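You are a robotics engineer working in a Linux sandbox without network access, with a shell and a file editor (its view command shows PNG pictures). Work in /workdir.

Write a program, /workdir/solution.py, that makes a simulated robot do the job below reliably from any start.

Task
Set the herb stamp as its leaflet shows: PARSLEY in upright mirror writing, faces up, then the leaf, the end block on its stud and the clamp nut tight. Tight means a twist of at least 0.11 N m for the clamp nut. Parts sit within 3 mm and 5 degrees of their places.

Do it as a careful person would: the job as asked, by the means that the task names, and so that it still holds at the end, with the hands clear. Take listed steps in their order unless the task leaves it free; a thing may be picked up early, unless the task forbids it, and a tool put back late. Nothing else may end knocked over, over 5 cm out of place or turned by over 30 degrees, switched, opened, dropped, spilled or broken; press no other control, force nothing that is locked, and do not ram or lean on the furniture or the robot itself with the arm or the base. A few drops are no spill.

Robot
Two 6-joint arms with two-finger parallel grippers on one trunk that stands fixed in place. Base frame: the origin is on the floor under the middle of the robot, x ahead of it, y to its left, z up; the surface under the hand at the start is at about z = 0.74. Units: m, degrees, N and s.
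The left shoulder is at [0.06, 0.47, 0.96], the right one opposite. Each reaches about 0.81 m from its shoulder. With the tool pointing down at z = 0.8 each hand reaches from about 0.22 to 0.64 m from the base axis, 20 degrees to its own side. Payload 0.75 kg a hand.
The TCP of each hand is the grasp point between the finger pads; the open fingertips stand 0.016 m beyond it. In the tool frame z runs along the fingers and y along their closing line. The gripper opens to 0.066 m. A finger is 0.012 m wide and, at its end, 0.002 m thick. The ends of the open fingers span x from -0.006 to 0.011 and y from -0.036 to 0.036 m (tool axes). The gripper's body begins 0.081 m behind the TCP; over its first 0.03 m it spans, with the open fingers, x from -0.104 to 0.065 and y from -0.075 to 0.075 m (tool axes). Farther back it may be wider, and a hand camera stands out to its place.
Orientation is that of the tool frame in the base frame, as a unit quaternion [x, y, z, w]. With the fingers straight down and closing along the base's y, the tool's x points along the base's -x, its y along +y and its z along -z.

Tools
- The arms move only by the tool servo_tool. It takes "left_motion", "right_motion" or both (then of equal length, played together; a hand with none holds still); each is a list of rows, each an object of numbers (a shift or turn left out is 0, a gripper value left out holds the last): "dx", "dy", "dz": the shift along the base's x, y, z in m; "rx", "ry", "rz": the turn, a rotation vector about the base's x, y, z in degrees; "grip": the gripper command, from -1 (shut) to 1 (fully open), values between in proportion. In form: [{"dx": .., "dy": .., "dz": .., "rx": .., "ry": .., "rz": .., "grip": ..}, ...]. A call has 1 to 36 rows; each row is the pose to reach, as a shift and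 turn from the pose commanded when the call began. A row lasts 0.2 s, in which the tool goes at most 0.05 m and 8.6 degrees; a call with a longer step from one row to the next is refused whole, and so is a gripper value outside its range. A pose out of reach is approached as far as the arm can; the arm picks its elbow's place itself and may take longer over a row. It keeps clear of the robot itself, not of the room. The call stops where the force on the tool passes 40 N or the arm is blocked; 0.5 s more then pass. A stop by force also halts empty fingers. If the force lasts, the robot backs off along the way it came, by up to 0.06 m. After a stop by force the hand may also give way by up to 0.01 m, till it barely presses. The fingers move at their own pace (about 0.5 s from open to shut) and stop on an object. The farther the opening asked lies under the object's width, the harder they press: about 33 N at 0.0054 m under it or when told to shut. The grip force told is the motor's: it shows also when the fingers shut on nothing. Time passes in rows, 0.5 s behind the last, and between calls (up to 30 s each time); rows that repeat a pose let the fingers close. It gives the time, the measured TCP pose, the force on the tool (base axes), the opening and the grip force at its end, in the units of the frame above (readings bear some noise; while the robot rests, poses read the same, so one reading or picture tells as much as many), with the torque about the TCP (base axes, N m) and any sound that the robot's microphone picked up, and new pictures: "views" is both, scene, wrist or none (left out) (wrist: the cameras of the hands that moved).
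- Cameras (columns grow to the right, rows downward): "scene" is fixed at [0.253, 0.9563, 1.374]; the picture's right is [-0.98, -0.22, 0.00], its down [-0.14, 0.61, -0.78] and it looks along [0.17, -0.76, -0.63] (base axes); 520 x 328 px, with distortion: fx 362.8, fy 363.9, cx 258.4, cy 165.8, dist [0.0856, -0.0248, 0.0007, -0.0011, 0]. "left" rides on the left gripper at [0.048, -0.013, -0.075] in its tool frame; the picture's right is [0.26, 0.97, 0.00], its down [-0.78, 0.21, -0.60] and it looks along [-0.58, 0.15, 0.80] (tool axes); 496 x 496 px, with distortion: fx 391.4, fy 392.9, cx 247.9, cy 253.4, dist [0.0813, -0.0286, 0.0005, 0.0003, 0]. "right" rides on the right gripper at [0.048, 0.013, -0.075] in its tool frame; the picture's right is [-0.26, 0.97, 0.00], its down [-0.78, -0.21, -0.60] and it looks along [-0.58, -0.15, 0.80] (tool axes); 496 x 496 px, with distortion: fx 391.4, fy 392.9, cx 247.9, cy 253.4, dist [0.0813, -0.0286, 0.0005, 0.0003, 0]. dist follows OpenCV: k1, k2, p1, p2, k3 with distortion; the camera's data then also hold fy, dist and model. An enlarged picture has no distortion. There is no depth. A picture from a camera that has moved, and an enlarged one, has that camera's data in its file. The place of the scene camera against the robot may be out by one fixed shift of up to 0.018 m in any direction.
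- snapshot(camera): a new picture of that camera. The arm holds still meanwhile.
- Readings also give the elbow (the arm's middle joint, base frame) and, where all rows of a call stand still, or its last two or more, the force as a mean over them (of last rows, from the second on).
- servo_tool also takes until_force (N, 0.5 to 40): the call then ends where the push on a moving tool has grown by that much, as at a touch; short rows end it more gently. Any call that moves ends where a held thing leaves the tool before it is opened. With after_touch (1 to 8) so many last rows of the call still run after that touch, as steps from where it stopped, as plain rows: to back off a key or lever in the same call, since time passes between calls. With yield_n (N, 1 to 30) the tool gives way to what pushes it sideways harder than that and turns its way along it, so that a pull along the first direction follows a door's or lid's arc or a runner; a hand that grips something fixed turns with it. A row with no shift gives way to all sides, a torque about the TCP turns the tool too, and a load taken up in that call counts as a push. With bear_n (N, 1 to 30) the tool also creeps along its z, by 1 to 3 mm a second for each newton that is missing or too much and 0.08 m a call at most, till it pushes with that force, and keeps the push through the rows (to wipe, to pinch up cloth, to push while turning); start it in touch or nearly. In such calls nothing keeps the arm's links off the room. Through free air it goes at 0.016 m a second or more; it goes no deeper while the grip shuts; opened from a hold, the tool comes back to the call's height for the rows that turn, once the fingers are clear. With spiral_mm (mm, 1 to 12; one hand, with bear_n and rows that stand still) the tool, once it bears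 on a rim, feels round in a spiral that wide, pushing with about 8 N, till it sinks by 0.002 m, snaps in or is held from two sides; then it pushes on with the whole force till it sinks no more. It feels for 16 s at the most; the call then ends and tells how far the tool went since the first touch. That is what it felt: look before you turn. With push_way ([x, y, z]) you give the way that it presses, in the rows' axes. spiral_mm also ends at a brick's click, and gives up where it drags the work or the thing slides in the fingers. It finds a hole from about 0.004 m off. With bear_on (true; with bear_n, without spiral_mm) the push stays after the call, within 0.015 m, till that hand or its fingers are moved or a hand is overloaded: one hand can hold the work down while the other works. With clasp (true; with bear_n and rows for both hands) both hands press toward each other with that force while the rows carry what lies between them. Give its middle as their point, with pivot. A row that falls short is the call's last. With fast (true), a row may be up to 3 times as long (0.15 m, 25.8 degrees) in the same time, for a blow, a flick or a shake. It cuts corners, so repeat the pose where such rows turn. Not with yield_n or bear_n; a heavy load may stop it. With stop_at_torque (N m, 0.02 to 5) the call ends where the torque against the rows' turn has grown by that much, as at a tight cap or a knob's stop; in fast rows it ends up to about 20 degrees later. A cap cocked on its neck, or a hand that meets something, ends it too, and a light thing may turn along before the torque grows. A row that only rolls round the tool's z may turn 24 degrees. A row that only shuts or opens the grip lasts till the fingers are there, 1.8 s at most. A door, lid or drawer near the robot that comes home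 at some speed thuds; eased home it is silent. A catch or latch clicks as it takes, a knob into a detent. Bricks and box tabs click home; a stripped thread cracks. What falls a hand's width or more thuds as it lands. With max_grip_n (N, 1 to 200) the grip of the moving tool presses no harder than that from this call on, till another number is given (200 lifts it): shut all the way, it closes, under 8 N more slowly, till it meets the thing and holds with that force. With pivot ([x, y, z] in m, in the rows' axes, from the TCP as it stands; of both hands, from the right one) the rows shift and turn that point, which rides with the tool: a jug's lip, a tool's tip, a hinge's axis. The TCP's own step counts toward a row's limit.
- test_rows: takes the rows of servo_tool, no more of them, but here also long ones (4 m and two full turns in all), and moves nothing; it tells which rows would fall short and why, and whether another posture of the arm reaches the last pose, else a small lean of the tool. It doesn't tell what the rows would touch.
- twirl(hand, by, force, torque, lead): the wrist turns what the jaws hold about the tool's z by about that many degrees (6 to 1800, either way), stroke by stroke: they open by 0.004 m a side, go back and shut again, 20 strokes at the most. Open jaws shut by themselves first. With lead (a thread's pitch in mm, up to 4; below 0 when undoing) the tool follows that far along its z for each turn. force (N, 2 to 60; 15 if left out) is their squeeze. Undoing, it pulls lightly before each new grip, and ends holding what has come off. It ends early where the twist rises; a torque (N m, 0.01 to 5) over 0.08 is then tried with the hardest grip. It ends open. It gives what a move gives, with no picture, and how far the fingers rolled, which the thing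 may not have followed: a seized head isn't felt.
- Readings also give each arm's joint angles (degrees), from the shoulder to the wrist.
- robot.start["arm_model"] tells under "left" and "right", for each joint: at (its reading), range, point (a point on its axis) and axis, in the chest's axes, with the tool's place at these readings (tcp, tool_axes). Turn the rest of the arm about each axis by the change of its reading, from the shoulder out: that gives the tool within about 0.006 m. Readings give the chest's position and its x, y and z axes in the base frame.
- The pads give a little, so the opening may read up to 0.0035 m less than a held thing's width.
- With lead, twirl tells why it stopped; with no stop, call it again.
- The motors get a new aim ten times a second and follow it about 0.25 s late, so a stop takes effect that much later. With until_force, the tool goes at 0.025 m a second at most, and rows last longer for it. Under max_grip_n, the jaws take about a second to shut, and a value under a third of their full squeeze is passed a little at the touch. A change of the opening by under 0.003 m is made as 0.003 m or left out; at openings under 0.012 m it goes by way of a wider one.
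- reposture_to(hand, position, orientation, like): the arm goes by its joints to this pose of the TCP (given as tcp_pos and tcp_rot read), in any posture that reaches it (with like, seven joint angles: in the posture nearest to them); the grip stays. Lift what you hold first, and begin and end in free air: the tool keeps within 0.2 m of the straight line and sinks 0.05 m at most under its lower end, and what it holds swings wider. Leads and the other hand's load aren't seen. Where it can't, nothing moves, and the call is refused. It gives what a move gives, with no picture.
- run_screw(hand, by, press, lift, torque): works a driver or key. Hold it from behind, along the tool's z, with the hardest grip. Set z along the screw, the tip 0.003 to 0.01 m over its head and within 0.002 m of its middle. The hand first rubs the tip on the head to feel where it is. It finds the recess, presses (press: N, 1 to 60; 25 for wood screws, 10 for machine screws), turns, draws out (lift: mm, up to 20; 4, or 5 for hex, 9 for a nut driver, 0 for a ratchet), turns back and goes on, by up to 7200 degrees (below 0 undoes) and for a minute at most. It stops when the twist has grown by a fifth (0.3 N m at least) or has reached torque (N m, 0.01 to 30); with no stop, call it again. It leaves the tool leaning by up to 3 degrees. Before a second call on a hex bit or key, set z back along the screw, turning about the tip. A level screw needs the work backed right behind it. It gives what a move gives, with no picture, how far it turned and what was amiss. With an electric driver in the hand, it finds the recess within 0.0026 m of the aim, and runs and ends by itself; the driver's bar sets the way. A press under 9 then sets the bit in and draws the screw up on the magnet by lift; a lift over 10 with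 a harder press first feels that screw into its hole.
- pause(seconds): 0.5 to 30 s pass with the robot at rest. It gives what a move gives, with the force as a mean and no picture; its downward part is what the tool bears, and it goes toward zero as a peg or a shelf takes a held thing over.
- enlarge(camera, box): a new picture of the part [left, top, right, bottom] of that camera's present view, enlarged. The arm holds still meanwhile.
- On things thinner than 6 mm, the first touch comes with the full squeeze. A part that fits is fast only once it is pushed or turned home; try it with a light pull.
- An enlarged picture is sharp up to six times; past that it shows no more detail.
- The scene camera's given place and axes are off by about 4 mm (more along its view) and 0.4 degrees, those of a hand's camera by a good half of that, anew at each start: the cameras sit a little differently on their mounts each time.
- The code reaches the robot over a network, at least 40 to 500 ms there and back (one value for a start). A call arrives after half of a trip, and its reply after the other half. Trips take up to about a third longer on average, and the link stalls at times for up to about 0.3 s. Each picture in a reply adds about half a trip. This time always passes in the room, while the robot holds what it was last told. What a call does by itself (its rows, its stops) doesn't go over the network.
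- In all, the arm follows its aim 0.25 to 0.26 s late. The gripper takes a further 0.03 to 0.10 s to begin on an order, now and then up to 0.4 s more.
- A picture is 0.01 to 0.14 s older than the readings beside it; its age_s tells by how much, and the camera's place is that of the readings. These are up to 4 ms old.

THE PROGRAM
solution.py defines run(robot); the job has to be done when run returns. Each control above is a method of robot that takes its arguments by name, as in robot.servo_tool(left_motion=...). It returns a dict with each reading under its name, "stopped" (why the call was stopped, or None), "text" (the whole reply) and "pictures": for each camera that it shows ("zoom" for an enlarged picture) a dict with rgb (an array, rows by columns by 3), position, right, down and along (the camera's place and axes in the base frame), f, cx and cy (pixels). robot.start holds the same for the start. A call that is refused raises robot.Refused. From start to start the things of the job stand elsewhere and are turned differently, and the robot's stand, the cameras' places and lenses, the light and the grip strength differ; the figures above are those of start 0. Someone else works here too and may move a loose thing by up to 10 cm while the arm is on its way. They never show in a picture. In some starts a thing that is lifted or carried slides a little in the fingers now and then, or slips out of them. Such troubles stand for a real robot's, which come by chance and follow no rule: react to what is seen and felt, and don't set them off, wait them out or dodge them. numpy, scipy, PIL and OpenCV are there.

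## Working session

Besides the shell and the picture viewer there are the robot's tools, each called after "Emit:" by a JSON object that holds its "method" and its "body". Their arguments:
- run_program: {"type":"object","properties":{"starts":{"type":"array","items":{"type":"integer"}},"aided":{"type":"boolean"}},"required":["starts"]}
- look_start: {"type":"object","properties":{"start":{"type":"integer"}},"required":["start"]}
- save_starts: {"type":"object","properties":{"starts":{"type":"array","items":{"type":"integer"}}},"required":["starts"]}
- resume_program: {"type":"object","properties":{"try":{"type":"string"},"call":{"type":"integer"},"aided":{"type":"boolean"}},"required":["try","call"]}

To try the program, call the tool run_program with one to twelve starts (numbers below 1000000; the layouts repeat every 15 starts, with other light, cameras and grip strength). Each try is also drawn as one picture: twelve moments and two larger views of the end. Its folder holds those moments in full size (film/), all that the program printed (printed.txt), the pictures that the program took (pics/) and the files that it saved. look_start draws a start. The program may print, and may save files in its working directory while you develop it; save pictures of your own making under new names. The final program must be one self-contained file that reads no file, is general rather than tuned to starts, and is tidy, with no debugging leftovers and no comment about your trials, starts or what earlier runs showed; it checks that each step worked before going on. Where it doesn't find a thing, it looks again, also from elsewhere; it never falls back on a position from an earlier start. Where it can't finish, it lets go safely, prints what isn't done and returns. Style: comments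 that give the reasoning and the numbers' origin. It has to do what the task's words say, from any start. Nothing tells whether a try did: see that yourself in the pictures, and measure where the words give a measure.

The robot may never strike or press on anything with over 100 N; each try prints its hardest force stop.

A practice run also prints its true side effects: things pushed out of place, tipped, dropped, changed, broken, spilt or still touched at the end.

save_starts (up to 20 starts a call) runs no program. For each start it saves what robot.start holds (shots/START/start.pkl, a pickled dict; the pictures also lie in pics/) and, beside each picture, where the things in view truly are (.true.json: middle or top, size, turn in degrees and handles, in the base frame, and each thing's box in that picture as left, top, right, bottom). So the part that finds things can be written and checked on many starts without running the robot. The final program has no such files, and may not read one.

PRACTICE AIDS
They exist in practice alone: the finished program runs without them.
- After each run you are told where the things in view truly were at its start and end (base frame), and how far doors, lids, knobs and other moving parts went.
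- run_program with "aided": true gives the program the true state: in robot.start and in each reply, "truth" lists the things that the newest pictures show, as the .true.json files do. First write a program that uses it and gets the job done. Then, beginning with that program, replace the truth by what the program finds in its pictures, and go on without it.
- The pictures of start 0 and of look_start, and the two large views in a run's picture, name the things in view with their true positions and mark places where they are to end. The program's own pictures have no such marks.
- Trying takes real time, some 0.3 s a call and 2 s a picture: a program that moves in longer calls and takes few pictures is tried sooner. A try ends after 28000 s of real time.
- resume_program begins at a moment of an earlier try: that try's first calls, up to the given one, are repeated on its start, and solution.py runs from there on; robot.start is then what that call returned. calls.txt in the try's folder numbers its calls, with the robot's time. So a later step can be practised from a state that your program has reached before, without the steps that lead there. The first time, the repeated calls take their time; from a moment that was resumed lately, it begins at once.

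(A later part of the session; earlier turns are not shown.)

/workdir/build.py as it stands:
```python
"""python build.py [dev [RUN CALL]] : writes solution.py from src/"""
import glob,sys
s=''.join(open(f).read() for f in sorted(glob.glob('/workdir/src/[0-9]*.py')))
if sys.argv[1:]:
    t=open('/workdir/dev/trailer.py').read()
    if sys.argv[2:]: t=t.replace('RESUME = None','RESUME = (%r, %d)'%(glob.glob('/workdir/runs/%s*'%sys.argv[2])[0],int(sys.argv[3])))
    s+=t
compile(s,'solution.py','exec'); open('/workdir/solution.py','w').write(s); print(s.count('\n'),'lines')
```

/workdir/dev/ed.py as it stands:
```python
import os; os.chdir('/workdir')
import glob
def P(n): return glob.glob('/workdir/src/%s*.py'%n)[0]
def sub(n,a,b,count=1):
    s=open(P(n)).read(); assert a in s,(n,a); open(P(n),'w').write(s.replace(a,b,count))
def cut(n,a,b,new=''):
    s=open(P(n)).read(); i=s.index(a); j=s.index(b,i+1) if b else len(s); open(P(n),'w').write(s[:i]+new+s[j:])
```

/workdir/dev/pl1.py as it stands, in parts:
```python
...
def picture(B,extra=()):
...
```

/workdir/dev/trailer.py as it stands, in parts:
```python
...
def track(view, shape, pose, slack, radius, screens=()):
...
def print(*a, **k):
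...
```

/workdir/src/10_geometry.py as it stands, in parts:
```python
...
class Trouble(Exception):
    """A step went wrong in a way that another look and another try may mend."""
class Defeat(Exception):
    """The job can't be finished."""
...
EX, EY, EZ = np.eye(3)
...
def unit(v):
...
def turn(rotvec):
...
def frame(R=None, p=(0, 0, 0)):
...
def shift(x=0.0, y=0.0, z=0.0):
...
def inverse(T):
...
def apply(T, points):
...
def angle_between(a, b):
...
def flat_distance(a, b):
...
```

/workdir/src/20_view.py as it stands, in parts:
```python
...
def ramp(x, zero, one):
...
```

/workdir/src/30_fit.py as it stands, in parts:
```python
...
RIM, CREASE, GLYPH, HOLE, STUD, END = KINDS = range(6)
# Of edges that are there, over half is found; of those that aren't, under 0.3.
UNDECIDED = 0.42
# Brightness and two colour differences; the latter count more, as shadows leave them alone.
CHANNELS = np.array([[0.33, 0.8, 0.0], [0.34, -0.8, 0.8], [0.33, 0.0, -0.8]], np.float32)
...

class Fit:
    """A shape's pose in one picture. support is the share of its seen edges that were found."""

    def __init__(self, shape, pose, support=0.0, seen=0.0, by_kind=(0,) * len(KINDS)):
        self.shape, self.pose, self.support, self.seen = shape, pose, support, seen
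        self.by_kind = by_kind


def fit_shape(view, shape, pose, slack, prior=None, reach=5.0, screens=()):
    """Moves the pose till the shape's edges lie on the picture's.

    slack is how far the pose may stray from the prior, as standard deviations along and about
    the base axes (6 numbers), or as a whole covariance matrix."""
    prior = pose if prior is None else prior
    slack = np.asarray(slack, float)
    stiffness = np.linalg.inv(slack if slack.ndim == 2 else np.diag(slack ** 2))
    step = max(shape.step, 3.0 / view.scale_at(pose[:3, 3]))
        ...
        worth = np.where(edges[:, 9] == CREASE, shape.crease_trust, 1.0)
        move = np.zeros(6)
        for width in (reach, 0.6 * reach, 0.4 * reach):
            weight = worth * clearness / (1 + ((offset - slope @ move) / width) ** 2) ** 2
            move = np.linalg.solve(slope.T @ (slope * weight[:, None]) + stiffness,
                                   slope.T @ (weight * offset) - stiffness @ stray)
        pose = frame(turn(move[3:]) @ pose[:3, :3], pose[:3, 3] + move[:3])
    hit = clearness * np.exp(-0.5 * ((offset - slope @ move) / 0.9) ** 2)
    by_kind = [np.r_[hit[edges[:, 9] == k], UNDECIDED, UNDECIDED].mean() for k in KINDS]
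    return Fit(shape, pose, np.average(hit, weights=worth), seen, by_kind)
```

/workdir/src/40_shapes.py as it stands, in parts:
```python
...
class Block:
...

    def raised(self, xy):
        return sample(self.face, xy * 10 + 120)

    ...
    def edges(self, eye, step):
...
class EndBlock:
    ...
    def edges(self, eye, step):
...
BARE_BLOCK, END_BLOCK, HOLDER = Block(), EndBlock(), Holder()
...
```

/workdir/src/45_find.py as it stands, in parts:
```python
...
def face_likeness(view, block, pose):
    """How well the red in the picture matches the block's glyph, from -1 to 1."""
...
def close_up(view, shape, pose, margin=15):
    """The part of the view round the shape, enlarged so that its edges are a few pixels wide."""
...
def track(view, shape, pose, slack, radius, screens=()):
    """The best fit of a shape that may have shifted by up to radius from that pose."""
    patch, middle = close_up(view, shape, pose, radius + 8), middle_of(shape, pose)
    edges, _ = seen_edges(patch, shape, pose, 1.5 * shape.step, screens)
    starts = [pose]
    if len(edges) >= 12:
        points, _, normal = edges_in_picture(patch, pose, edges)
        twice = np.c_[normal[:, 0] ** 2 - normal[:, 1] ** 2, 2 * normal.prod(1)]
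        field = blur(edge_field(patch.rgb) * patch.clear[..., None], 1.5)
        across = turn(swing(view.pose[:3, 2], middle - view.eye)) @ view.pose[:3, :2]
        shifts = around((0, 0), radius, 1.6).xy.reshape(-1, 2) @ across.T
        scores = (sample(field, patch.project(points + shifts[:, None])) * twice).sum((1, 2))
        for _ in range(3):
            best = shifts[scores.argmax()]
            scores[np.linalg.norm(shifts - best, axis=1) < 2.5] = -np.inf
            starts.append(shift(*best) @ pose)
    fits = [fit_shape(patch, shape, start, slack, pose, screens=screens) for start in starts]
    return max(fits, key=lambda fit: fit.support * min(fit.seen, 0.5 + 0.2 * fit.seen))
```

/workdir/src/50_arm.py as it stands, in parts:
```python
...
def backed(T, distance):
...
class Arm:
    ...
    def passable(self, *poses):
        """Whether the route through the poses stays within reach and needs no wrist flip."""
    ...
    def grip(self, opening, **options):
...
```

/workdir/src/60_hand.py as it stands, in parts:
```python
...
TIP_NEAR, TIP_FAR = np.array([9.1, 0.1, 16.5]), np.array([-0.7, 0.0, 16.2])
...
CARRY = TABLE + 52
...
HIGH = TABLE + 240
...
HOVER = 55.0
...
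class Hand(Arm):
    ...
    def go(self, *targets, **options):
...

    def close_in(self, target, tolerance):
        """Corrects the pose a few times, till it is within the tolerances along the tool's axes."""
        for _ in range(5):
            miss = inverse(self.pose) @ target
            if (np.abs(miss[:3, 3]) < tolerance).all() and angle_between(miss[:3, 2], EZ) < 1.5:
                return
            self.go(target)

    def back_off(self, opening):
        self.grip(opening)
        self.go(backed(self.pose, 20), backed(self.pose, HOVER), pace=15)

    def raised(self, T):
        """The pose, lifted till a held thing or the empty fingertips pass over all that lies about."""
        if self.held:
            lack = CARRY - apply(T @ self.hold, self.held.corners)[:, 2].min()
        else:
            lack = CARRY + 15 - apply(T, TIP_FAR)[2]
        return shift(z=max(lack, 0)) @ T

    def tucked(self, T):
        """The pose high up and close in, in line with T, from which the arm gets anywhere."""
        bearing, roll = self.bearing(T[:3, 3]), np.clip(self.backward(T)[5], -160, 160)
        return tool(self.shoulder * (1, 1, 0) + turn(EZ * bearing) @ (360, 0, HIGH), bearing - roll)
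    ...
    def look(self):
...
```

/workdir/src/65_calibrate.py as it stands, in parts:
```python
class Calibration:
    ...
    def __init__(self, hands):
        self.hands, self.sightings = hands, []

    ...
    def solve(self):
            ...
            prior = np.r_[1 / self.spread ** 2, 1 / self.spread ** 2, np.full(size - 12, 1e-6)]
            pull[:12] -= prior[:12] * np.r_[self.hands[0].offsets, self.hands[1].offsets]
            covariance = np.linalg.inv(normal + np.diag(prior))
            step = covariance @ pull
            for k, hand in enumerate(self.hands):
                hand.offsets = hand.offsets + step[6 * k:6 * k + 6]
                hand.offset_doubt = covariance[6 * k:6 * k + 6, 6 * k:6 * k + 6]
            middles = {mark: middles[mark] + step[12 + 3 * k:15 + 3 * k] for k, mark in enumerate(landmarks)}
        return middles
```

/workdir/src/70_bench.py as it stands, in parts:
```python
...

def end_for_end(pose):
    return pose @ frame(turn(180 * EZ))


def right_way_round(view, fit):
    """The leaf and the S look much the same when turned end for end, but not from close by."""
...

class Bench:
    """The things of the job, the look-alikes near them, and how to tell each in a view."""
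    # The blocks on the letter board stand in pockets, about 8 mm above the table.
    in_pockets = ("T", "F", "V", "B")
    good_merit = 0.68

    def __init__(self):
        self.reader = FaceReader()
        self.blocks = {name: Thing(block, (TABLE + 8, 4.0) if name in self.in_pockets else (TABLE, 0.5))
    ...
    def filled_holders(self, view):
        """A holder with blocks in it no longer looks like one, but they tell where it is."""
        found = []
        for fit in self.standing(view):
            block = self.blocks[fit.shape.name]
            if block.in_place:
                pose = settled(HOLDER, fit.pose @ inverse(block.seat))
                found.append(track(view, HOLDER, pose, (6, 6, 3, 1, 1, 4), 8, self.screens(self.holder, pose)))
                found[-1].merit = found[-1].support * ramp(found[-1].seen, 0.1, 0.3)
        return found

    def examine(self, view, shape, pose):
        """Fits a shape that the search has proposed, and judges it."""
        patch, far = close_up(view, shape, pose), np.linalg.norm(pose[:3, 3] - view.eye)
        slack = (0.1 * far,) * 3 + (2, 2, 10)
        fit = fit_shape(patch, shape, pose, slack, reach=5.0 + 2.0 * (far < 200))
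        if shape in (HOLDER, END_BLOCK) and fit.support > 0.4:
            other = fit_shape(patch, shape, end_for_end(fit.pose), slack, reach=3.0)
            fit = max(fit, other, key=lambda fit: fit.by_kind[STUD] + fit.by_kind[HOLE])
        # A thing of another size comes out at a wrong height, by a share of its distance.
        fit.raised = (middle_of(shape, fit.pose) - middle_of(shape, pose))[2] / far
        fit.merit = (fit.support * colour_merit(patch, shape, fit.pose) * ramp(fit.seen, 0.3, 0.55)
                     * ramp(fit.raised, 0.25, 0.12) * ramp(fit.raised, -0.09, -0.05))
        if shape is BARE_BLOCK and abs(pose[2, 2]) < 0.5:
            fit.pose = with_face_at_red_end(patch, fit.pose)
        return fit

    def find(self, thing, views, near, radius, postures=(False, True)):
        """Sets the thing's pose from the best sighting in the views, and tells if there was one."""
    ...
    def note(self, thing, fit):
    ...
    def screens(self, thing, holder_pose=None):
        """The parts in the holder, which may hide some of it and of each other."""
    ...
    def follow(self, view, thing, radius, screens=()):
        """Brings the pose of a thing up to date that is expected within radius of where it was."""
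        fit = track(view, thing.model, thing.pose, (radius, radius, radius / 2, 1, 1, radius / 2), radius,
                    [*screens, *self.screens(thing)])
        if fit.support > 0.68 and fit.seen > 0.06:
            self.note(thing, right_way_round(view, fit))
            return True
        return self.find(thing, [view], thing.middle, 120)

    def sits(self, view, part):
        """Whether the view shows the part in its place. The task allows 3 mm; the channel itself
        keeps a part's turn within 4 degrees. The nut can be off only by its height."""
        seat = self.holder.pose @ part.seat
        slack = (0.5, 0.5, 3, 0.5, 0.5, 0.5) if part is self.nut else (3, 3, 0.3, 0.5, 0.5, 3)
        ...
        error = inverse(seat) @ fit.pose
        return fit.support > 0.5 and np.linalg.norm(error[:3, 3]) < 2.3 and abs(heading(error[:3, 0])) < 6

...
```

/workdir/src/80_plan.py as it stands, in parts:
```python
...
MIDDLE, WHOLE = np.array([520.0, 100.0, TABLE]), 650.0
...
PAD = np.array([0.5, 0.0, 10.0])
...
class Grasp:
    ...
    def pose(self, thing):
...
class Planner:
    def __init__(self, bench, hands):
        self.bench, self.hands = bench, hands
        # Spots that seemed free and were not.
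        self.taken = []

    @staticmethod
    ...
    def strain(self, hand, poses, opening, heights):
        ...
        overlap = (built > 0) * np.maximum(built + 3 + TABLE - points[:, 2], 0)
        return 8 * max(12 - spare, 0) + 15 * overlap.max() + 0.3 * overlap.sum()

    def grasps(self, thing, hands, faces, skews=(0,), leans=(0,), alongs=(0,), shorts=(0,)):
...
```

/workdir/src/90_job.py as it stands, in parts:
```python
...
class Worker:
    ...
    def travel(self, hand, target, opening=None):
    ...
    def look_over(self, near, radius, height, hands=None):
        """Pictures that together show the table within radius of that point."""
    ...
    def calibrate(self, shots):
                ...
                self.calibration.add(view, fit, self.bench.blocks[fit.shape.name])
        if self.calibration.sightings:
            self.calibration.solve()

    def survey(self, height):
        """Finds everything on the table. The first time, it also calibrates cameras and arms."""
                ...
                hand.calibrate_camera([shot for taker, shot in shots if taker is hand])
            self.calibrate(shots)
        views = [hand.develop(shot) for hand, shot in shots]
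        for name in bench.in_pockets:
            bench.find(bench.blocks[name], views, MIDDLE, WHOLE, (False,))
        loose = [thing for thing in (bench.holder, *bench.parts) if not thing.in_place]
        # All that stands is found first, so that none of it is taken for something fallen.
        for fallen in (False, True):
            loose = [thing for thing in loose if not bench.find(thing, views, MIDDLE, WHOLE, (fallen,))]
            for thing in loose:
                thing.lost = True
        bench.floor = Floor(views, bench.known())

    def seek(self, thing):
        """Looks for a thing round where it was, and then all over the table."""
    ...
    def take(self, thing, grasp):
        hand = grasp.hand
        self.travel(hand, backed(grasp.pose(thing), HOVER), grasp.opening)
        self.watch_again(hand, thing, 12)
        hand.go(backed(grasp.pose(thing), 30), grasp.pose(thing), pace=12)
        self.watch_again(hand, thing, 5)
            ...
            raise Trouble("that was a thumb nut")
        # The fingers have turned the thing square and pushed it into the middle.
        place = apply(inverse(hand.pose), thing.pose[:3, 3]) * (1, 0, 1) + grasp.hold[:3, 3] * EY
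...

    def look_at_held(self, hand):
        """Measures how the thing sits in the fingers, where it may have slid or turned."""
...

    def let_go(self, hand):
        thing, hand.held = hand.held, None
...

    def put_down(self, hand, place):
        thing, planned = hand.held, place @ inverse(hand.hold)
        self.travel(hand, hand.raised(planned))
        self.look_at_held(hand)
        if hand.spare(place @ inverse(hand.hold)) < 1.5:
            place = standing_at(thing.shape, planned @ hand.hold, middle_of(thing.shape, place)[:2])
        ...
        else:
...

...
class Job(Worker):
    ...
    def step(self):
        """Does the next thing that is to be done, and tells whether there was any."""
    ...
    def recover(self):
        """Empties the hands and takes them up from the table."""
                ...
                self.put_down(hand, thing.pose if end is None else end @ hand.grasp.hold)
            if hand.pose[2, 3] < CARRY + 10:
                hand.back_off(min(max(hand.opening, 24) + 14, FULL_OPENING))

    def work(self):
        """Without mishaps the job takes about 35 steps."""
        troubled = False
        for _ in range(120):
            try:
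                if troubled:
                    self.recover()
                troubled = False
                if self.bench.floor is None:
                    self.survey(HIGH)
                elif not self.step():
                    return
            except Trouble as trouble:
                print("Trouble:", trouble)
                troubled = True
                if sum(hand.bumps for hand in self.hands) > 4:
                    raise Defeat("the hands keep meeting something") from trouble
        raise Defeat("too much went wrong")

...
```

```bash
cd /workdir/dev; python - <<'E'
from ed import *
sub('30','''# Of edges that are there, over half is found; of those that aren't, under 0.3.
UNDECIDED = 0.42
''','''# For each kind, more than this share is found of edges that are there, and less of others.
BARS = (0.0, 0.0, 0.62, 0.42, 0.42, 0.33)
''')
cut('30','class Fit:','def fit_shape','''class Fit:
    """A shape's pose in one picture. support is the share of its seen edges that were found.
    evidence tells for each kind of edge whether it is there (above 0), absent or out of sight (0)."""

    def __init__(self, shape, pose, support=0.0, seen=0.0, evidence=(0,) * len(KINDS)):
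        self.shape, self.pose, self.support, self.seen = shape, pose, support, seen
        self.evidence = evidence

    @property
    def borne_out(self):
        """A block's outline doesn't tell its glyph, nor do the holder's sides a shift along them."""
        return self.support > 0.55 and self.seen > 0.06 and min(self.evidence[GLYPH], self.evidence[END]) > -0.02


''')
cut('30','    by_kind = [',None,'''    evidence = [(hit - BARS[k])[edges[:, 9] == k].sum() / ((edges[:, 9] == k).sum() + 2) for k in KINDS]
    return Fit(shape, pose, np.average(hit, weights=worth), seen, evidence)
''')
sub('45','    return max(fits, key=lambda fit: fit.support * min(fit.seen, 0.5 + 0.2 * fit.seen))',
 '    return max(fits, key=lambda fit: (fit.borne_out, fit.support * min(fit.seen, 0.5 + 0.2 * fit.seen)))')
cut('70','def end_for_end','class Bench:','''def right_way_round(view, fit, screens=(), margin=0.0):
    """The holder, the end block, the leaf and the S look much the same when turned end for end.
    The fit is turned so if the evidence for that is greater by the margin."""
    if fit.shape.name not in ("holder", "end block", "leaf", "S"):
        return fit
    other = fit_shape(close_up(view, fit.shape, fit.pose), fit.shape, fit.pose @ frame(turn(180 * EZ)),
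                      (2, 2, 2, 1, 1, 2), reach=3.0, screens=screens)
    gain = sum(other.evidence[k] - fit.evidence[k] for k in (GLYPH, HOLE, STUD))
    if isinstance(fit.shape, Block):
        gain += 5 * (face_likeness(view, fit.shape, other.pose) - face_likeness(view, fit.shape, fit.pose))
    return other if gain > margin else fit


''')
sub('70','''        if shape in (HOLDER, END_BLOCK) and fit.support > 0.4:
            other = fit_shape(patch, shape, end_for_end(fit.pose), slack, reach=3.0)
            fit = max(fit, other, key=lambda fit: fit.by_kind[STUD] + fit.by_kind[HOLE])
''','''        if fit.support > 0.4:
            fit = right_way_round(view, fit)
''')
cut('70','        fit = track(view, thing.model, thing.pose','        return self.find(thing, [view], thing.middle, 120)','''        screens = [*screens, *self.screens(thing)]
        fit = track(view, thing.model, thing.pose, (radius, radius, radius / 2, 1, 1, radius / 2), radius, screens)
        if fit.support > 0.5 and not (thing is self.holder and self.parts[0].in_place):
            fit = right_way_round(view, fit, screens, 0.15)
        if fit.borne_out:
            self.note(thing, fit)
            return True
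''')
sub('70','return fit.support > 0.5 and np.linalg','return fit.borne_out and np.linalg')
sub('70','found[-1].merit = found[-1].support * ramp(found[-1].seen, 0.1, 0.3)','found[-1].merit = found[-1].support * ramp(found[-1].seen, 0.1, 0.3)')
# fallen things keep their claim
sub('90','''        for fallen in (False, True):
            loose = [thing for thing in loose if not bench.find(thing, views, MIDDLE, WHOLE, (fallen,))]
            for thing in loose:
''','''        for fallen in (False, True):
            # Fallen blocks look alike, so one that was seen lying keeps its name while it lies there.
            loose = [thing for thing in loose if not (fallen and thing.pose is not None and not thing.upright
                                                      and bench.find(thing, views, thing.middle, 30, (True,)))]
            loose = [thing for thing in loose if not bench.find(thing, views, MIDDLE, WHOLE, (fallen,))]
            for thing in loose:
''')
# close_in, back_off
cut('60','    def close_in','    def raised','''    def close_in(self, target, tolerance):
        """Corrects the pose a few times, till it is within the tolerances along the tool's axes."""
        for tries in range(6):
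            miss = inverse(self.pose) @ target
            excess = (np.abs(miss[:3, 3]) - tolerance).max()
            if excess < 0 and angle_between(miss[:3, 2], EZ) < 1.5:
                return
            # The joints' friction alone leaves a few millimetres, and less with each try.
            if excess > 9 - 1.3 * tries and tries > 1:
                raise Trouble("something is in the hand's way")
            if tries < 5:
                self.go(target)

    def back_off(self, opening):
        """Opens and draws back along the fingers or, where the arm is too short for that, upward."""
        self.grip(opening)
        inward = 0.4 * HOVER * unit(self.shoulder - self.pose[:3, 3])
        ways = [(backed(self.pose, 20), backed(self.pose, HOVER)),
                (shift(z=20) @ self.pose, shift(z=HOVER) @ self.pose),
                (shift(*inward + HOVER * EZ) @ self.pose,)]
        self.go(*next((way for way in ways if self.passable(self.pose, *way)), ways[0]), pace=15)

''')
sub('80','''        # Spots that seemed free and were not.
        self.taken = []
''','''        # Spots that seemed free and were not, and the tool's poses in grasps that failed.
        self.taken, self.failed = [], []
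''')
sub('80','''        return 8 * max(12 - spare, 0) + 15 * overlap.max() + 0.3 * overlap.sum()
''','''        failures = sum(np.linalg.norm(T[:3, 3] - poses[0][:3, 3]) < 15 and
                       angle_between(T[:3, :3] @ (1, 0, 1), poses[0][:3, :3] @ (1, 0, 1)) < 12 for T in self.failed)
        return (8 * max(12 - spare, 0) + 40 * max(6 - spare, 0) + 15 * overlap.max() + 0.3 * overlap.sum()
                + 100 * failures)
''')
sub('90','''        hand = grasp.hand
        self.travel(hand, backed(grasp.pose(thing), HOVER), grasp.opening)
''','''        hand = grasp.hand
        self.planner.failed.append(grasp.pose(thing))
        self.travel(hand, backed(grasp.pose(thing), HOVER), grasp.opening)
''')
sub('90','''        # The fingers have turned the thing square''','''        self.planner.failed.pop()
        # The fingers have turned the thing square''')
cut('90','    def look_at_held','    def let_go','''    def look_at_held(self, hand, must_show=True):
        """Measures how the thing sits in the fingers, where it may have slid or turned."""
        thing, view = hand.held, hand.look()
        if hand.empty:
            raise Trouble(f"the {thing.name} has slipped out")
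        axes = np.kron(np.eye(2), hand.pose[:3, :3])
        slack = axes @ np.diag(np.square([4, 0.7, 4, 0.7, 8, 0.7])) @ axes.T
        for pitches in ((0,), (-15, 15, -30, 30, -50, 50, -70, 70)):
            pivots = [hand.pose @ frame(turn(EY * pitch), PAD) @ shift(*-PAD) for pitch in pitches]
            fit = max((track(view, thing.model, pivot @ hand.hold, slack, 10) for pivot in pivots),
                      key=lambda fit: fit.support * fit.borne_out)
            if fit.borne_out and fit.support > 0.65:
                hand.hold = inverse(hand.pose) @ fit.pose
                return view
        if must_show:
            raise Trouble(f"the {thing.name} can't be made out in the fingers")
        return view

''')
sub('90','''        self.travel(hand, hand.raised(planned))
        self.look_at_held(hand)
''','''        self.travel(hand, hand.raised(planned))
        self.look_at_held(hand, must_show=False)
''')
sub('90','''            self.calibrate(shots)
        views =''','''            self.calibrate(shots)
            for hand in self.hands:
                self.calibrate(self.more_landmarks(hand))
        views =''')
sub('90','''    def survey(self, height):''','''    def more_landmarks(self, hand):
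        """A hand that has seen too few blocks to know its tilt also looks at the nearest ones."""
        places = sorted(self.calibration.places.values(), key=lambda place: flat_distance(place, hand.shoulder))
        if not places or np.diag(hand.offset_doubt)[3:5].max() < 0.9 ** 2:
            return []
        return self.look_over(np.mean(places[:4], axis=0), 190, HIGH, [hand])

    def survey(self, height):''')
sub('90','''        if self.calibration.sightings:
            self.calibration.solve()
''','''        if shots and self.calibration.sightings:
            self.calibration.solve()
''')
sub('65','self.hands, self.sightings = hands, []','self.hands, self.sightings, self.places = hands, [], {}')
sub('65','        return middles\n','        self.places = middles\n')
sub('90','''            if hand.pose[2, 3] < CARRY + 10:
''','''            if apply(hand.pose, TIP_FAR)[2] < CARRY - 8:
''')
sub('90','''        troubled = False
        for _ in range(120):
            try:
                if troubled:
                    self.recover()
                troubled = False
                if self.bench.floor is None:
                    self.survey(HIGH)
                elif not self.step():
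                    return
            except Trouble as trouble:
                print("Trouble:", trouble)
                troubled = True
                if sum(hand.bumps for hand in self.hands) > 4:
                    raise Defeat("the hands keep meeting something") from trouble
''','''        troubles = 0
        for _ in range(100):
            try:
                if troubles:
                    self.recover()
                if self.bench.floor is None:
                    self.survey(HIGH)
                elif not self.step():
                    return
                troubles = 0
            except Trouble as trouble:
                print("Trouble:", trouble)
                troubles += 1
                if troubles > 7 or sum(hand.bumps for hand in self.hands) > 4:
                    raise Defeat(str(trouble)) from trouble
''')
E
grep -n "by_kind\|end_for_end" ../src/* trailer.py; cd ..; python build.py dev
```

```text
2223 lines
```

Emit:
{"method": "run_program", "body": {"starts": [121,122,123,124,125,126,127,129], "aided": true}}

```text
start 121: the program ran to its end; ended at 244 s after 95 calls; force stops 0; side effects: st a is still touched; picture: runs/026_start121/film.png
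truly, at the start (base frame, m): stamp holder middle [0.491, 0.045, 0.758], turned 6.0 degrees; letter e block middle [0.579, 0.122, 0.755], turned -44.0 degrees; letter s block middle [0.414, 0.149, 0.755], turned -45.0 degrees; letter a block middle [0.346, 0.181, 0.755], turned 143.0 degrees; letter p block middle [0.403, 0.108, 0.755], turned 11.0 degrees; leaf block middle [0.528, 0.117, 0.755], turned -3.0 degrees; letter y block middle [0.662, 0.36, 0.755], turned 97.0 degrees; letter r block middle [0.416, 0.255, 0.755], turned 37.0 degrees; letter l block middle [0.481, -0.085, 0.755], turned 95.0 degrees; end block middle [0.429, -0.041, 0.748], turned -166.0 degrees; clamp nut middle [0.466, -0.145, 0.746], turned 164.0 degrees; letter f block middle [0.487, 0.313, 0.763], turned -90.0 degrees; letter t block middle [0.539, 0.229, 0.763], turned -90.0 degrees; letter board middle [0.539, 0.25, 0.746], turned -90.0 degrees; letter b block middle [0.591, 0.271, 0.763], turned -90.0 degrees; letter v block middle [0.591, 0.187, 0.763], turned -90.0 degrees
truly, at the end (base frame, m): stamp holder middle [0.345, 0.005, 0.758], turned 26.0 degrees; letter e block middle [0.579, 0.122, 0.755], turned -44.0 degrees; letter s block middle [0.414, 0.149, 0.755], turned -45.0 degrees; letter a block middle [0.342, 0.177, 0.807], turned 180.0 degrees; letter p block middle [0.42, 0.04, 0.763], turned 25.0 degrees; leaf block middle [0.528, 0.117, 0.755], turned -3.0 degrees; letter y block middle [0.662, 0.36, 0.755], turned 97.0 degrees; letter r block middle [0.416, 0.255, 0.755], turned 37.0 degrees; letter l block middle [0.481, -0.085, 0.755], turned 95.0 degrees; end block middle [0.429, -0.041, 0.748], turned -166.0 degrees; clamp nut middle [0.466, -0.145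, 0.746], turned 164.0 degrees; letter f block middle [0.487, 0.313, 0.763], turned -90.0 degrees; letter t block middle [0.539, 0.229, 0.763], turned -90.0 degrees; letter board middle [0.539, 0.25, 0.746], turned -90.0 degrees; letter v block middle [0.591, 0.187, 0.763], turned -90.0 degrees; letter b block middle [0.591, 0.271, 0.763], turned -90.0 degrees
e "solution.py", line 2218, in run
    try: _run(rec)
         ~~~~^^^^^
  File "solution.py", line 2122, in run
    job.work()
    ~~~~~~~~^^
  File "solution.py", line 2098, in work
    elif not self.step():
             ~~~~~~~~~^^
  File "solution.py", line 2070, in step
    self.ferry(part)
    ~~~~~~~~~~^^^^^^
  File "solution.py", line 2179, in g
    r = f(self, *a, **k)
  File "solution.py", line 1865, in ferry
    self.put_down(grasp.hand, end @ grasp.hold)
    ~~~~~~~~~~~~~^^^^^^^^^^^^^^^^^^^^^^^^^^^^^^
  File "solution.py", line 2179, in g
    r = f(self, *a, **k)
  File "solution.py", line 1815, in put_down
    self.look_at_held(hand, must_show=False)
    ~~~~~~~~~~~~~~~~~^^^^^^^^^^^^^^^^^^^^^^^
  File "solution.py", line 2180, in g
    if after: after(self, r, *a, **k)
              ~~~~~^^^^^^^^^^^^^^^^^^
TypeError: <lambda>() got an unexpected keyword argument 'must_show'

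calls 96 sim 244 real 217 cpu 47

start 122: the program ran to its end; ended at 214 s after 74 calls; force stops 0; side effects: st p is still touched; picture: runs/026_start122/film.png
truly, at the start (base frame, m): stamp holder middle [0.396, -0.064, 0.758], turned -164.0 degrees; letter e block middle [0.427, 0.174, 0.755], turned -78.0 degrees; letter s block middle [0.493, 0.341, 0.755], turned -112.0 degrees; letter a block middle [0.602, -0.142, 0.762], turned -51.0 degrees; letter p block middle [0.403, 0.253, 0.755], turned -110.0 degrees; leaf block middle [0.543, -0.06, 0.755], turned 155.0 degrees; letter y block middle [0.441, -0.168, 0.755], turned 87.0 degrees; letter r block middle [0.646, 0.08, 0.755], turned 172.0 degrees; letter l block middle [0.69, 0.17, 0.755], turned 34.0 degrees; end block middle [0.332, 0.039, 0.748], turned 90.0 degrees; clamp nut middle [0.49, -0.297, 0.746], turned -120.0 degrees; letter f block middle [0.487, 0.213, 0.763], turned -90.0 degrees; letter t block middle [0.539, 0.129, 0.763], turned -90.0 degrees; letter board middle [0.539, 0.15, 0.746], turned -90.0 degrees; letter b block middle [0.591, 0.171, 0.763], turned -90.0 degrees; thumb nut middle [0.444, -0.42, 0.747], turned -90.0 degrees
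truly, at the end (base frame, m): stamp holder middle [0.362, -0.079, 0.758], turned 172.0 degrees; letter e block middle [0.427, 0.174, 0.755], turned -78.0 degrees; letter s block middle [0.493, 0.341, 0.755], turned -112.0 degrees; letter a block middle [0.602, -0.142, 0.762], turned -51.0 degrees; letter p block middle [0.282, 0.005, 0.803], turned -69.0 degrees; leaf block middle [0.543, -0.06, 0.755], turned 155.0 degrees; letter y block middle [0.441, -0.168, 0.755], turned 87.0 degrees; letter r block middle [0.646, 0.08, 0.755], turned 172.0 degrees; letter l block middle [0.69, 0.17, 0.755], turned 34.0 degrees; end block middle [0.332, 0.039, 0.748], turned 90.0 degrees; clamp nut middle [0.49, -0.297, 0.746], turned -120.0 degrees; letter t block middle [0.539, 0.129, 0.763], turned -90.0 degrees; bridge bar middle [0.439, -0.555, 0.746], turned -87.0 degrees; letter f block middle [0.487, 0.213, 0.763], turned -90.0 degrees; letter board middle [0.539, 0.15, 0.746], turned -90.0 degrees; ribbon die middle [0.449, -0.71, 0.747], turned -90.0 degrees
Trouble: the holder lies otherwise than it seemed to
Trouble: the holder lies otherwise than it seemed to
e "solution.py", line 2218, in run
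    try: _run(rec)
         ~~~~^^^^^
  File "solution.py", line 2122, in run
    job.work()
    ~~~~~~~~^^
  File "solution.py", line 2098, in work
    elif not self.step():
             ~~~~~~~~~^^
  File "solution.py", line 2070, in step
    self.ferry(part)
    ~~~~~~~~~~^^^^^^
  File "solution.py", line 2179, in g
    r = f(self, *a, **k)
  File "solution.py", line 1865, in ferry
    self.put_down(grasp.hand, end @ grasp.hold)
    ~~~~~~~~~~~~~^^^^^^^^^^^^^^^^^^^^^^^^^^^^^^
  File "solution.py", line 2179, in g
    r = f(self, *a, **k)
  File "solution.py", line 1815, in put_down
    self.look_at_held(hand, must_show=False)
    ~~~~~~~~~~~~~~~~~^^^^^^^^^^^^^^^^^^^^^^^
  File "solution.py", line 2180, in g
    if after: after(self, r, *a, **k)
              ~~~~~^^^^^^^^^^^^^^^^^^
TypeError: <lambda>() got an unexpected keyword argument 'must_show'

calls 75 sim 214 real 222 cpu 48

start 123: the program ran to its end; ended at 832 s after 373 calls; force stops 0; side effects: st p is still touched; picture: runs/026_start123/film.png
truly, at the start (base frame, m): stamp holder middle [0.373, -0.034, 0.758], turned 15.0 degrees; letter e block middle [0.77, 0.401, 0.755], turned 93.0 degrees; letter s block middle [0.582, 0.122, 0.755], turned 75.0 degrees; letter a block middle [0.657, 0.107, 0.755], turned 134.0 degrees; letter p block middle [0.564, 0.057, 0.755], turned 13.0 degrees; leaf block middle [0.429, 0.321, 0.755], turned -29.0 degrees; letter y block middle [0.354, 0.199, 0.755], turned 16.0 degrees; letter r block middle [0.706, 0.337, 0.755], turned -153.0 degrees; letter l block middle [0.378, 0.324, 0.755], turned -140.0 degrees; end block middle [0.399, 0.106, 0.748], turned -77.0 degrees; clamp nut middle [0.564, 0.174, 0.746], turned -60.0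 degrees; letter f block middle [0.537, 0.363, 0.763], turned -90.0 degrees; letter t block middle [0.589, 0.279, 0.763], turned -90.0 degrees; letter board middle [0.589, 0.3, 0.746], turned -90.0 degrees; letter b block middle [0.641, 0.321, 0.763], turned -90.0 degrees; letter v block middle [0.641, 0.237, 0.763], turned -90.0 degrees
truly, at the end (base frame, m): stamp holder middle [0.431, 0.087, 0.758], turned 49.0 degrees; letter e block middle [0.77, 0.401, 0.755], turned 93.0 degrees; letter s block middle [0.582, 0.122, 0.755], turned 75.0 degrees; letter a block middle [0.657, 0.107, 0.755], turned 134.0 degrees; letter p block middle [0.379, 0.124, 0.811], turned 9.0 degrees; leaf block middle [0.429, 0.321, 0.755], turned -29.0 degrees; letter y block middle [0.354, 0.199, 0.755], turned 16.0 degrees; letter r block middle [0.706, 0.337, 0.755], turned -153.0 degrees; letter l block middle [0.378, 0.324, 0.755], turned -140.0 degrees; end block middle [0.431, 0.177, 0.748], turned -68.0 degrees; clamp nut middle [0.564, 0.174, 0.746], turned -60.0 degrees; letter t block middle [0.589, 0.279, 0.763], turned -90.0 degrees; letter board middle [0.589, 0.3, 0.746], turned -90.0 degrees; letter f block middle [0.537, 0.363, 0.763], turned -90.0 degrees; letter v block middle [0.641, 0.237, 0.763], turned -90.0 degrees; letter b block middle [0.641, 0.321, 0.763], turned -90.0 degrees
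Trouble: the end block is not where it was
Looking for the end block
e "solution.py", line 2218, in run
    try: _run(rec)
         ~~~~^^^^^
  File "solution.py", line 2122, in run
    job.work()
    ~~~~~~~~^^
  File "solution.py", line 2098, in work
    elif not self.step():
             ~~~~~~~~~^^
  File "solution.py", line 2070, in step
    self.ferry(part)
    ~~~~~~~~~~^^^^^^
  File "solution.py", line 2179, in g
    r = f(self, *a, **k)
  File "solution.py", line 1865, in ferry
    self.put_down(grasp.hand, end @ grasp.hold)
    ~~~~~~~~~~~~~^^^^^^^^^^^^^^^^^^^^^^^^^^^^^^
  File "solution.py", line 2179, in g
    r = f(self, *a, **k)
  File "solution.py", line 1815, in put_down
    self.look_at_held(hand, must_show=False)
    ~~~~~~~~~~~~~~~~~^^^^^^^^^^^^^^^^^^^^^^^
  File "solution.py", line 2180, in g
    if after: after(self, r, *a, **k)
              ~~~~~^^^^^^^^^^^^^^^^^^
TypeError: <lambda>() got an unexpected keyword argument 'must_show'

calls 374 sim 831 real 469 cpu 127

start 124: the program ran to its end; ended at 303 s after 111 calls; force stops 0; side effects: st r is still touched; picture: runs/026_start124/film.png
truly, at the start (base frame, m): stamp holder middle [0.421, -0.127, 0.758], turned 54.0 degrees; letter e block middle [0.48, 0.019, 0.755], turned -106.0 degrees; letter s block middle [0.54, -0.019, 0.755], turned 97.0 degrees; letter a block middle [0.403, 0.25, 0.755], turned 26.0 degrees; letter p block middle [0.382, 0.14, 0.755], turned 60.0 degrees; leaf block middle [0.585, -0.03, 0.755], turned -172.0 degrees; letter y block middle [0.443, 0.31, 0.755], turned -89.0 degrees; letter r block middle [0.741, 0.211, 0.755], turned 173.0 degrees; letter l block middle [0.595, -0.114, 0.755], turned 108.0 degrees; end block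 middle [0.551, -0.184, 0.748], turned 88.0 degrees; clamp nut middle [0.461, -0.301, 0.746], turned -90.0 degrees; letter f block middle [0.487, 0.213, 0.763], turned -90.0 degrees; letter t block middle [0.539, 0.129, 0.763], turned -90.0 degrees; letter board middle [0.539, 0.15, 0.746], turned -90.0 degrees; letter b block middle [0.591, 0.171, 0.763], turned -90.0 degrees; letter v block middle [0.591, 0.087, 0.763], turned -90.0 degrees
truly, at the end (base frame, m): stamp holder middle [0.316, 0.068, 0.758], turned 87.0 degrees; letter e block middle [0.48, 0.019, 0.755], turned -106.0 degrees; letter s block middle [0.54, -0.019, 0.755], turned 97.0 degrees; letter a block middle [0.32, 0.135, 0.763], turned 86.0 degrees; letter p block middle [0.321, 0.152, 0.763], turned 87.0 degrees; leaf block middle [0.585, -0.03, 0.755], turned -172.0 degrees; letter y block middle [0.443, 0.31, 0.755], turned -89.0 degrees; letter r block middle [0.403, 0.22, 0.813], turned -160.0 degrees; letter l block middle [0.595, -0.114, 0.755], turned 108.0 degrees; end block middle [0.551, -0.184, 0.748], turned 88.0 degrees; clamp nut middle [0.461, -0.301, 0.746], turned -90.0 degrees; letter f block middle [0.487, 0.213, 0.763], turned -90.0 degrees; letter board middle [0.539, 0.15, 0.746], turned -90.0 degrees; letter t block middle [0.539, 0.129, 0.763], turned -90.0 degrees; letter b block middle [0.591, 0.171, 0.763], turned -90.0 degrees; letter v block middle [0.591, 0.087, 0.763], turned -90.0 degrees
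e "solution.py", line 2218, in run
    try: _run(rec)
         ~~~~^^^^^
  File "solution.py", line 2122, in run
    job.work()
    ~~~~~~~~^^
  File "solution.py", line 2098, in work
    elif not self.step():
             ~~~~~~~~~^^
  File "solution.py", line 2070, in step
    self.ferry(part)
    ~~~~~~~~~~^^^^^^
  File "solution.py", line 2179, in g
    r = f(self, *a, **k)
  File "solution.py", line 1865, in ferry
    self.put_down(grasp.hand, end @ grasp.hold)
    ~~~~~~~~~~~~~^^^^^^^^^^^^^^^^^^^^^^^^^^^^^^
  File "solution.py", line 2179, in g
    r = f(self, *a, **k)
  File "solution.py", line 1815, in put_down
    self.look_at_held(hand, must_show=False)
    ~~~~~~~~~~~~~~~~~^^^^^^^^^^^^^^^^^^^^^^^
  File "solution.py", line 2180, in g
    if after: after(self, r, *a, **k)
              ~~~~~^^^^^^^^^^^^^^^^^^
TypeError: <lambda>() got an unexpected keyword argument 'must_show'

calls 112 sim 302 real 237 cpu 44

start 125: the program ran to its end; ended at 158 s after 50 calls; force stops 0; side effects: st leaf is still touched; picture: runs/026_start125/film.png
truly, at the start (base frame, m): stamp holder middle [0.545, -0.002, 0.758], turned -95.0 degrees; letter e block middle [0.343, 0.355, 0.755], turned -5.0 degrees; letter s block middle [0.333, 0.13, 0.755], turned -160.0 degrees; letter a block middle [0.681, 0.263, 0.755], turned -127.0 degrees; letter p block middle [0.518, 0.226, 0.755], turned -151.0 degrees; leaf block middle [0.447, 0.036, 0.755], turned 129.0 degrees; letter y block middle [0.347, 0.178, 0.755], turned 163.0 degrees; letter r block middle [0.417, 0.351, 0.755], turned 3.0 degrees; letter l block middle [0.581, 0.153, 0.748], turned 35.0 degrees; end block middle [0.395, 0.293, 0.748], turned -36.0 degrees; clamp nut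 middle [0.487, -0.136, 0.746], turned -166.0 degrees; letter t block middle [0.539, 0.329, 0.763], turned -90.0 degrees; thumb nut middle [0.444, -0.22, 0.747], turned -90.0 degrees; letter f block middle [0.487, 0.413, 0.763], turned -90.0 degrees; letter v block middle [0.591, 0.287, 0.763], turned -90.0 degrees; letter board middle [0.539, 0.35, 0.746], turned -90.0 degrees
truly, at the end (base frame, m): stamp holder middle [0.545, -0.002, 0.758], turned -95.0 degrees; letter e block middle [0.343, 0.355, 0.755], turned -5.0 degrees; letter s block middle [0.333, 0.13, 0.755], turned -160.0 degrees; letter a block middle [0.681, 0.263, 0.755], turned -127.0 degrees; letter p block middle [0.518, 0.226, 0.755], turned -151.0 degrees; leaf block middle [0.326, 0.005, 0.799], turned 161.0 degrees; letter y block middle [0.347, 0.178, 0.755], turned 163.0 degrees; letter r block middle [0.417, 0.351, 0.755], turned 3.0 degrees; letter l block middle [0.581, 0.153, 0.748], turned 35.0 degrees; end block middle [0.395, 0.293, 0.748], turned -36.0 degrees; clamp nut middle [0.487, -0.136, 0.746], turned -166.0 degrees; thumb nut middle [0.514, -0.21, 0.747], turned -90.0 degrees; clover die middle [0.459, -0.59, 0.747], turned -90.0 degrees; ribbon die middle [0.449, -0.51, 0.747], turned -90.0 degrees; square die middle [0.464, -0.67, 0.747], turned -90.0 degrees; herb marker middle [0.619, 0.115, 0.743], turned -89.0 degrees
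~~~~~~~^^
  File "solution.py", line 2179, in g
    r = f(self, *a, **k)
  File "solution.py", line 1873, in bring_holder
    self.ferry(part, [apply(pose, (x, 0, 0))[:2] for pose in path for x in range(-100, 101, 20)])
    ~~~~~~~~~~^^^^^^^^^^^^^^^^^^^^^^^^^^^^^^^^^^^^^^^^^^^^^^^^^^^^^^^^^^^^^^^^^^^^^^^^^^^^^^^^^^^
  File "solution.py", line 2179, in g
    r = f(self, *a, **k)
  File "solution.py", line 1865, in ferry
    self.put_down(grasp.hand, end @ grasp.hold)
    ~~~~~~~~~~~~~^^^^^^^^^^^^^^^^^^^^^^^^^^^^^^
  File "solution.py", line 2179, in g
    r = f(self, *a, **k)
  File "solution.py", line 1815, in put_down
    self.look_at_held(hand, must_show=False)
    ~~~~~~~~~~~~~~~~~^^^^^^^^^^^^^^^^^^^^^^^
  File "solution.py", line 2180, in g
    if after: after(self, r, *a, **k)
              ~~~~~^^^^^^^^^^^^^^^^^^
TypeError: <lambda>() got an unexpected keyword argument 'must_show'

calls 51 sim 158 real 226 cpu 65

start 126: the program ran to its end; ended at 165 s after 54 calls; force stops 0; side effects: st r is still touched; picture: runs/026_start126/film.png
truly, at the start (base frame, m): stamp holder middle [0.358, -0.041, 0.758], turned 176.0 degrees; letter e block middle [0.651, 0.271, 0.755], turned -145.0 degrees; letter s block middle [0.495, 0.067, 0.755], turned 135.0 degrees; letter a block middle [0.348, 0.146, 0.755], turned 154.0 degrees; letter p block middle [0.442, 0.151, 0.755], turned 99.0 degrees; leaf block middle [0.486, 0.461, 0.755], turned 50.0 degrees; letter y block middle [0.299, 0.232, 0.755], turned 22.0 degrees; letter r block middle [0.402, 0.059, 0.755], turned -55.0 degrees; letter l block middle [0.342, 0.079, 0.755], turned -132.0 degrees; end block middle [0.536, -0.023, 0.748], turned 13.0 degrees; clamp nut middle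 [0.559, 0.047, 0.746], turned -42.0 degrees; letter t block middle [0.539, 0.279, 0.763], turned -90.0 degrees; letter f block middle [0.487, 0.363, 0.763], turned -90.0 degrees; letter board middle [0.539, 0.3, 0.746], turned -90.0 degrees; thumb nut middle [0.444, -0.27, 0.747], turned -90.0 degrees; letter v block middle [0.591, 0.237, 0.763], turned -90.0 degrees
truly, at the end (base frame, m): stamp holder middle [0.358, -0.041, 0.758], turned 176.0 degrees; letter e block middle [0.651, 0.271, 0.755], turned -145.0 degrees; letter s block middle [0.495, 0.067, 0.755], turned 135.0 degrees; letter a block middle [0.348, 0.146, 0.755], turned 154.0 degrees; letter p block middle [0.442, 0.151, 0.755], turned 99.0 degrees; leaf block middle [0.486, 0.461, 0.755], turned 50.0 degrees; letter y block middle [0.299, 0.232, 0.755], turned 22.0 degrees; letter r block middle [0.284, 0.07, 0.802], turned -50.0 degrees; letter l block middle [0.342, 0.079, 0.755], turned -132.0 degrees; end block middle [0.536, -0.023, 0.748], turned 13.0 degrees; clamp nut middle [0.559, 0.047, 0.746], turned -42.0 degrees; ribbon die middle [0.449, -0.56, 0.747], turned -90.0 degrees; clover die middle [0.459, -0.64, 0.747], turned -90.0 degrees; square die middle [0.464, -0.72, 0.747], turned -90.0 degrees; letter t block middle [0.539, 0.279, 0.763], turned -90.0 degrees; letter board middle [0.539, 0.3, 0.746], turned -90.0 degrees
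~~~~~~~^^
  File "solution.py", line 2179, in g
    r = f(self, *a, **k)
  File "solution.py", line 1873, in bring_holder
    self.ferry(part, [apply(pose, (x, 0, 0))[:2] for pose in path for x in range(-100, 101, 20)])
    ~~~~~~~~~~^^^^^^^^^^^^^^^^^^^^^^^^^^^^^^^^^^^^^^^^^^^^^^^^^^^^^^^^^^^^^^^^^^^^^^^^^^^^^^^^^^^
  File "solution.py", line 2179, in g
    r = f(self, *a, **k)
  File "solution.py", line 1865, in ferry
    self.put_down(grasp.hand, end @ grasp.hold)
    ~~~~~~~~~~~~~^^^^^^^^^^^^^^^^^^^^^^^^^^^^^^
  File "solution.py", line 2179, in g
    r = f(self, *a, **k)
  File "solution.py", line 1815, in put_down
    self.look_at_held(hand, must_show=False)
    ~~~~~~~~~~~~~~~~~^^^^^^^^^^^^^^^^^^^^^^^
  File "solution.py", line 2180, in g
    if after: after(self, r, *a, **k)
              ~~~~~^^^^^^^^^^^^^^^^^^
TypeError: <lambda>() got an unexpected keyword argument 'must_show'

calls 55 sim 163 real 206 cpu 45

start 127: the program ran to its end; ended at 184 s after 62 calls; force stops 0; side effects: st p is still touched; picture: runs/026_start127/film.png
truly, at the start (base frame, m): stamp holder middle [0.564, -0.29, 0.758], turned 82.0 degrees; letter e block middle [0.331, -0.143, 0.755], turned 56.0 degrees; letter s block middle [0.471, 0.164, 0.751], turned 70.0 degrees; letter a block middle [0.523, -0.143, 0.755], turned -93.0 degrees; letter p block middle [0.579, -0.133, 0.755], turned 1.0 degrees; leaf block middle [0.651, 0.208, 0.755], turned 134.0 degrees; letter y block middle [0.38, -0.125, 0.755], turned -43.0 degrees; letter r block middle [0.473, -0.216, 0.755], turned -145.0 degrees; letter l block middle [0.449, -0.077, 0.755], turned -6.0 degrees; end block middle [0.429, -0.374, 0.748], turned 29.0 degrees; clamp nut middle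 [0.436, -0.308, 0.746], turned 119.0 degrees; letter f block middle [0.487, 0.113, 0.763], turned -90.0 degrees; thumb nut middle [0.444, -0.52, 0.747], turned -90.0 degrees; letter t block middle [0.539, 0.029, 0.763], turned -90.0 degrees; thumb nut middle [0.514, -0.51, 0.747], turned -90.0 degrees; letter board middle [0.539, 0.05, 0.746], turned -90.0 degrees
truly, at the end (base frame, m): stamp holder middle [0.547, -0.295, 0.758], turned 93.0 degrees; letter e block middle [0.331, -0.143, 0.755], turned 56.0 degrees; letter s block middle [0.471, 0.164, 0.751], turned 70.0 degrees; letter a block middle [0.523, -0.143, 0.755], turned -93.0 degrees; letter p block middle [0.454, -0.141, 0.803], turned 0.0 degrees; leaf block middle [0.651, 0.208, 0.755], turned 134.0 degrees; letter y block middle [0.38, -0.125, 0.755], turned -43.0 degrees; letter r block middle [0.473, -0.216, 0.755], turned -145.0 degrees; letter l block middle [0.449, -0.077, 0.755], turned -6.0 degrees; end block middle [0.429, -0.374, 0.748], turned 29.0 degrees; clamp nut middle [0.436, -0.308, 0.746], turned 119.0 degrees; letter v block middle [0.591, -0.013, 0.763], turned -90.0 degrees; letter t block middle [0.539, 0.029, 0.763], turned -90.0 degrees; letter board middle [0.539, 0.05, 0.746], turned -90.0 degrees; herb marker middle [0.659, -0.215, 0.743], turned -86.0 degrees; letter b block middle [0.591, 0.071, 0.763], turned -90.0 degrees
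e "solution.py", line 2218, in run
    try: _run(rec)
         ~~~~^^^^^
  File "solution.py", line 2122, in run
    job.work()
    ~~~~~~~~^^
  File "solution.py", line 2098, in work
    elif not self.step():
             ~~~~~~~~~^^
  File "solution.py", line 2070, in step
    self.ferry(part)
    ~~~~~~~~~~^^^^^^
  File "solution.py", line 2179, in g
    r = f(self, *a, **k)
  File "solution.py", line 1865, in ferry
    self.put_down(grasp.hand, end @ grasp.hold)
    ~~~~~~~~~~~~~^^^^^^^^^^^^^^^^^^^^^^^^^^^^^^
  File "solution.py", line 2179, in g
    r = f(self, *a, **k)
  File "solution.py", line 1815, in put_down
    self.look_at_held(hand, must_show=False)
    ~~~~~~~~~~~~~~~~~^^^^^^^^^^^^^^^^^^^^^^^
  File "solution.py", line 2180, in g
    if after: after(self, r, *a, **k)
              ~~~~~^^^^^^^^^^^^^^^^^^
TypeError: <lambda>() got an unexpected keyword argument 'must_show'

calls 63 sim 183 real 235 cpu 63

start 129: the program ran to its end; ended at 172 s after 56 calls; force stops 0; side effects: st p is still touched; picture: runs/026_start129/film.png
truly, at the start (base frame, m): stamp holder middle [0.379, -0.039, 0.758], turned 149.0 degrees; letter e block middle [0.616, 0.005, 0.755], turned -88.0 degrees; letter s block middle [0.541, 0.328, 0.755], turned 13.0 degrees; letter a block middle [0.656, 0.106, 0.755], turned 19.0 degrees; letter p block middle [0.686, 0.226, 0.755], turned -81.0 degrees; leaf block middle [0.532, -0.178, 0.755], turned 130.0 degrees; letter y block middle [0.682, 0.294, 0.755], turned -134.0 degrees; letter r block middle [0.349, 0.059, 0.755], turned -47.0 degrees; letter l block middle [0.297, 0.11, 0.755], turned -109.0 degrees; end block middle [0.538, -0.073, 0.748], turned -168.0 degrees; clamp nut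 middle [0.499, -0.289, 0.746], turned 117.0 degrees; letter f block middle [0.487, 0.213, 0.763], turned -90.0 degrees; letter t block middle [0.539, 0.129, 0.763], turned -90.0 degrees; letter board middle [0.539, 0.15, 0.746], turned -90.0 degrees; letter b block middle [0.591, 0.171, 0.763], turned -90.0 degrees; letter v block middle [0.591, 0.087, 0.763], turned -90.0 degrees
truly, at the end (base frame, m): stamp holder middle [0.379, -0.039, 0.758], turned 149.0 degrees; letter e block middle [0.616, 0.005, 0.755], turned -88.0 degrees; letter s block middle [0.541, 0.328, 0.755], turned 13.0 degrees; letter a block middle [0.656, 0.106, 0.755], turned 19.0 degrees; letter p block middle [0.358, -0.105, 0.8], turned -170.0 degrees; leaf block middle [0.532, -0.178, 0.755], turned 130.0 degrees; letter y block middle [0.682, 0.294, 0.755], turned -134.0 degrees; letter r block middle [0.349, 0.059, 0.755], turned -47.0 degrees; letter l block middle [0.297, 0.11, 0.755], turned -109.0 degrees; end block middle [0.538, -0.073, 0.748], turned -168.0 degrees; clamp nut middle [0.499, -0.289, 0.746], turned 117.0 degrees; bridge bar middle [0.439, -0.555, 0.746], turned -87.0 degrees; letter t block middle [0.539, 0.129, 0.763], turned -90.0 degrees; letter v block middle [0.591, 0.087, 0.763], turned -90.0 degrees; herb marker middle [0.659, -0.115, 0.743], turned -86.0 degrees; letter board middle [0.539, 0.15, 0.746], turned -90.0 degrees
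e "solution.py", line 2218, in run
    try: _run(rec)
         ~~~~^^^^^
  File "solution.py", line 2122, in run
    job.work()
    ~~~~~~~~^^
  File "solution.py", line 2098, in work
    elif not self.step():
             ~~~~~~~~~^^
  File "solution.py", line 2070, in step
    self.ferry(part)
    ~~~~~~~~~~^^^^^^
  File "solution.py", line 2179, in g
    r = f(self, *a, **k)
  File "solution.py", line 1865, in ferry
    self.put_down(grasp.hand, end @ grasp.hold)
    ~~~~~~~~~~~~~^^^^^^^^^^^^^^^^^^^^^^^^^^^^^^
  File "solution.py", line 2179, in g
    r = f(self, *a, **k)
  File "solution.py", line 1815, in put_down
    self.look_at_held(hand, must_show=False)
    ~~~~~~~~~~~~~~~~~^^^^^^^^^^^^^^^^^^^^^^^
  File "solution.py", line 2180, in g
    if after: after(self, r, *a, **k)
              ~~~~~^^^^^^^^^^^^^^^^^^
TypeError: <lambda>() got an unexpected keyword argument 'must_show'

calls 57 sim 172 real 184 cpu 38
```

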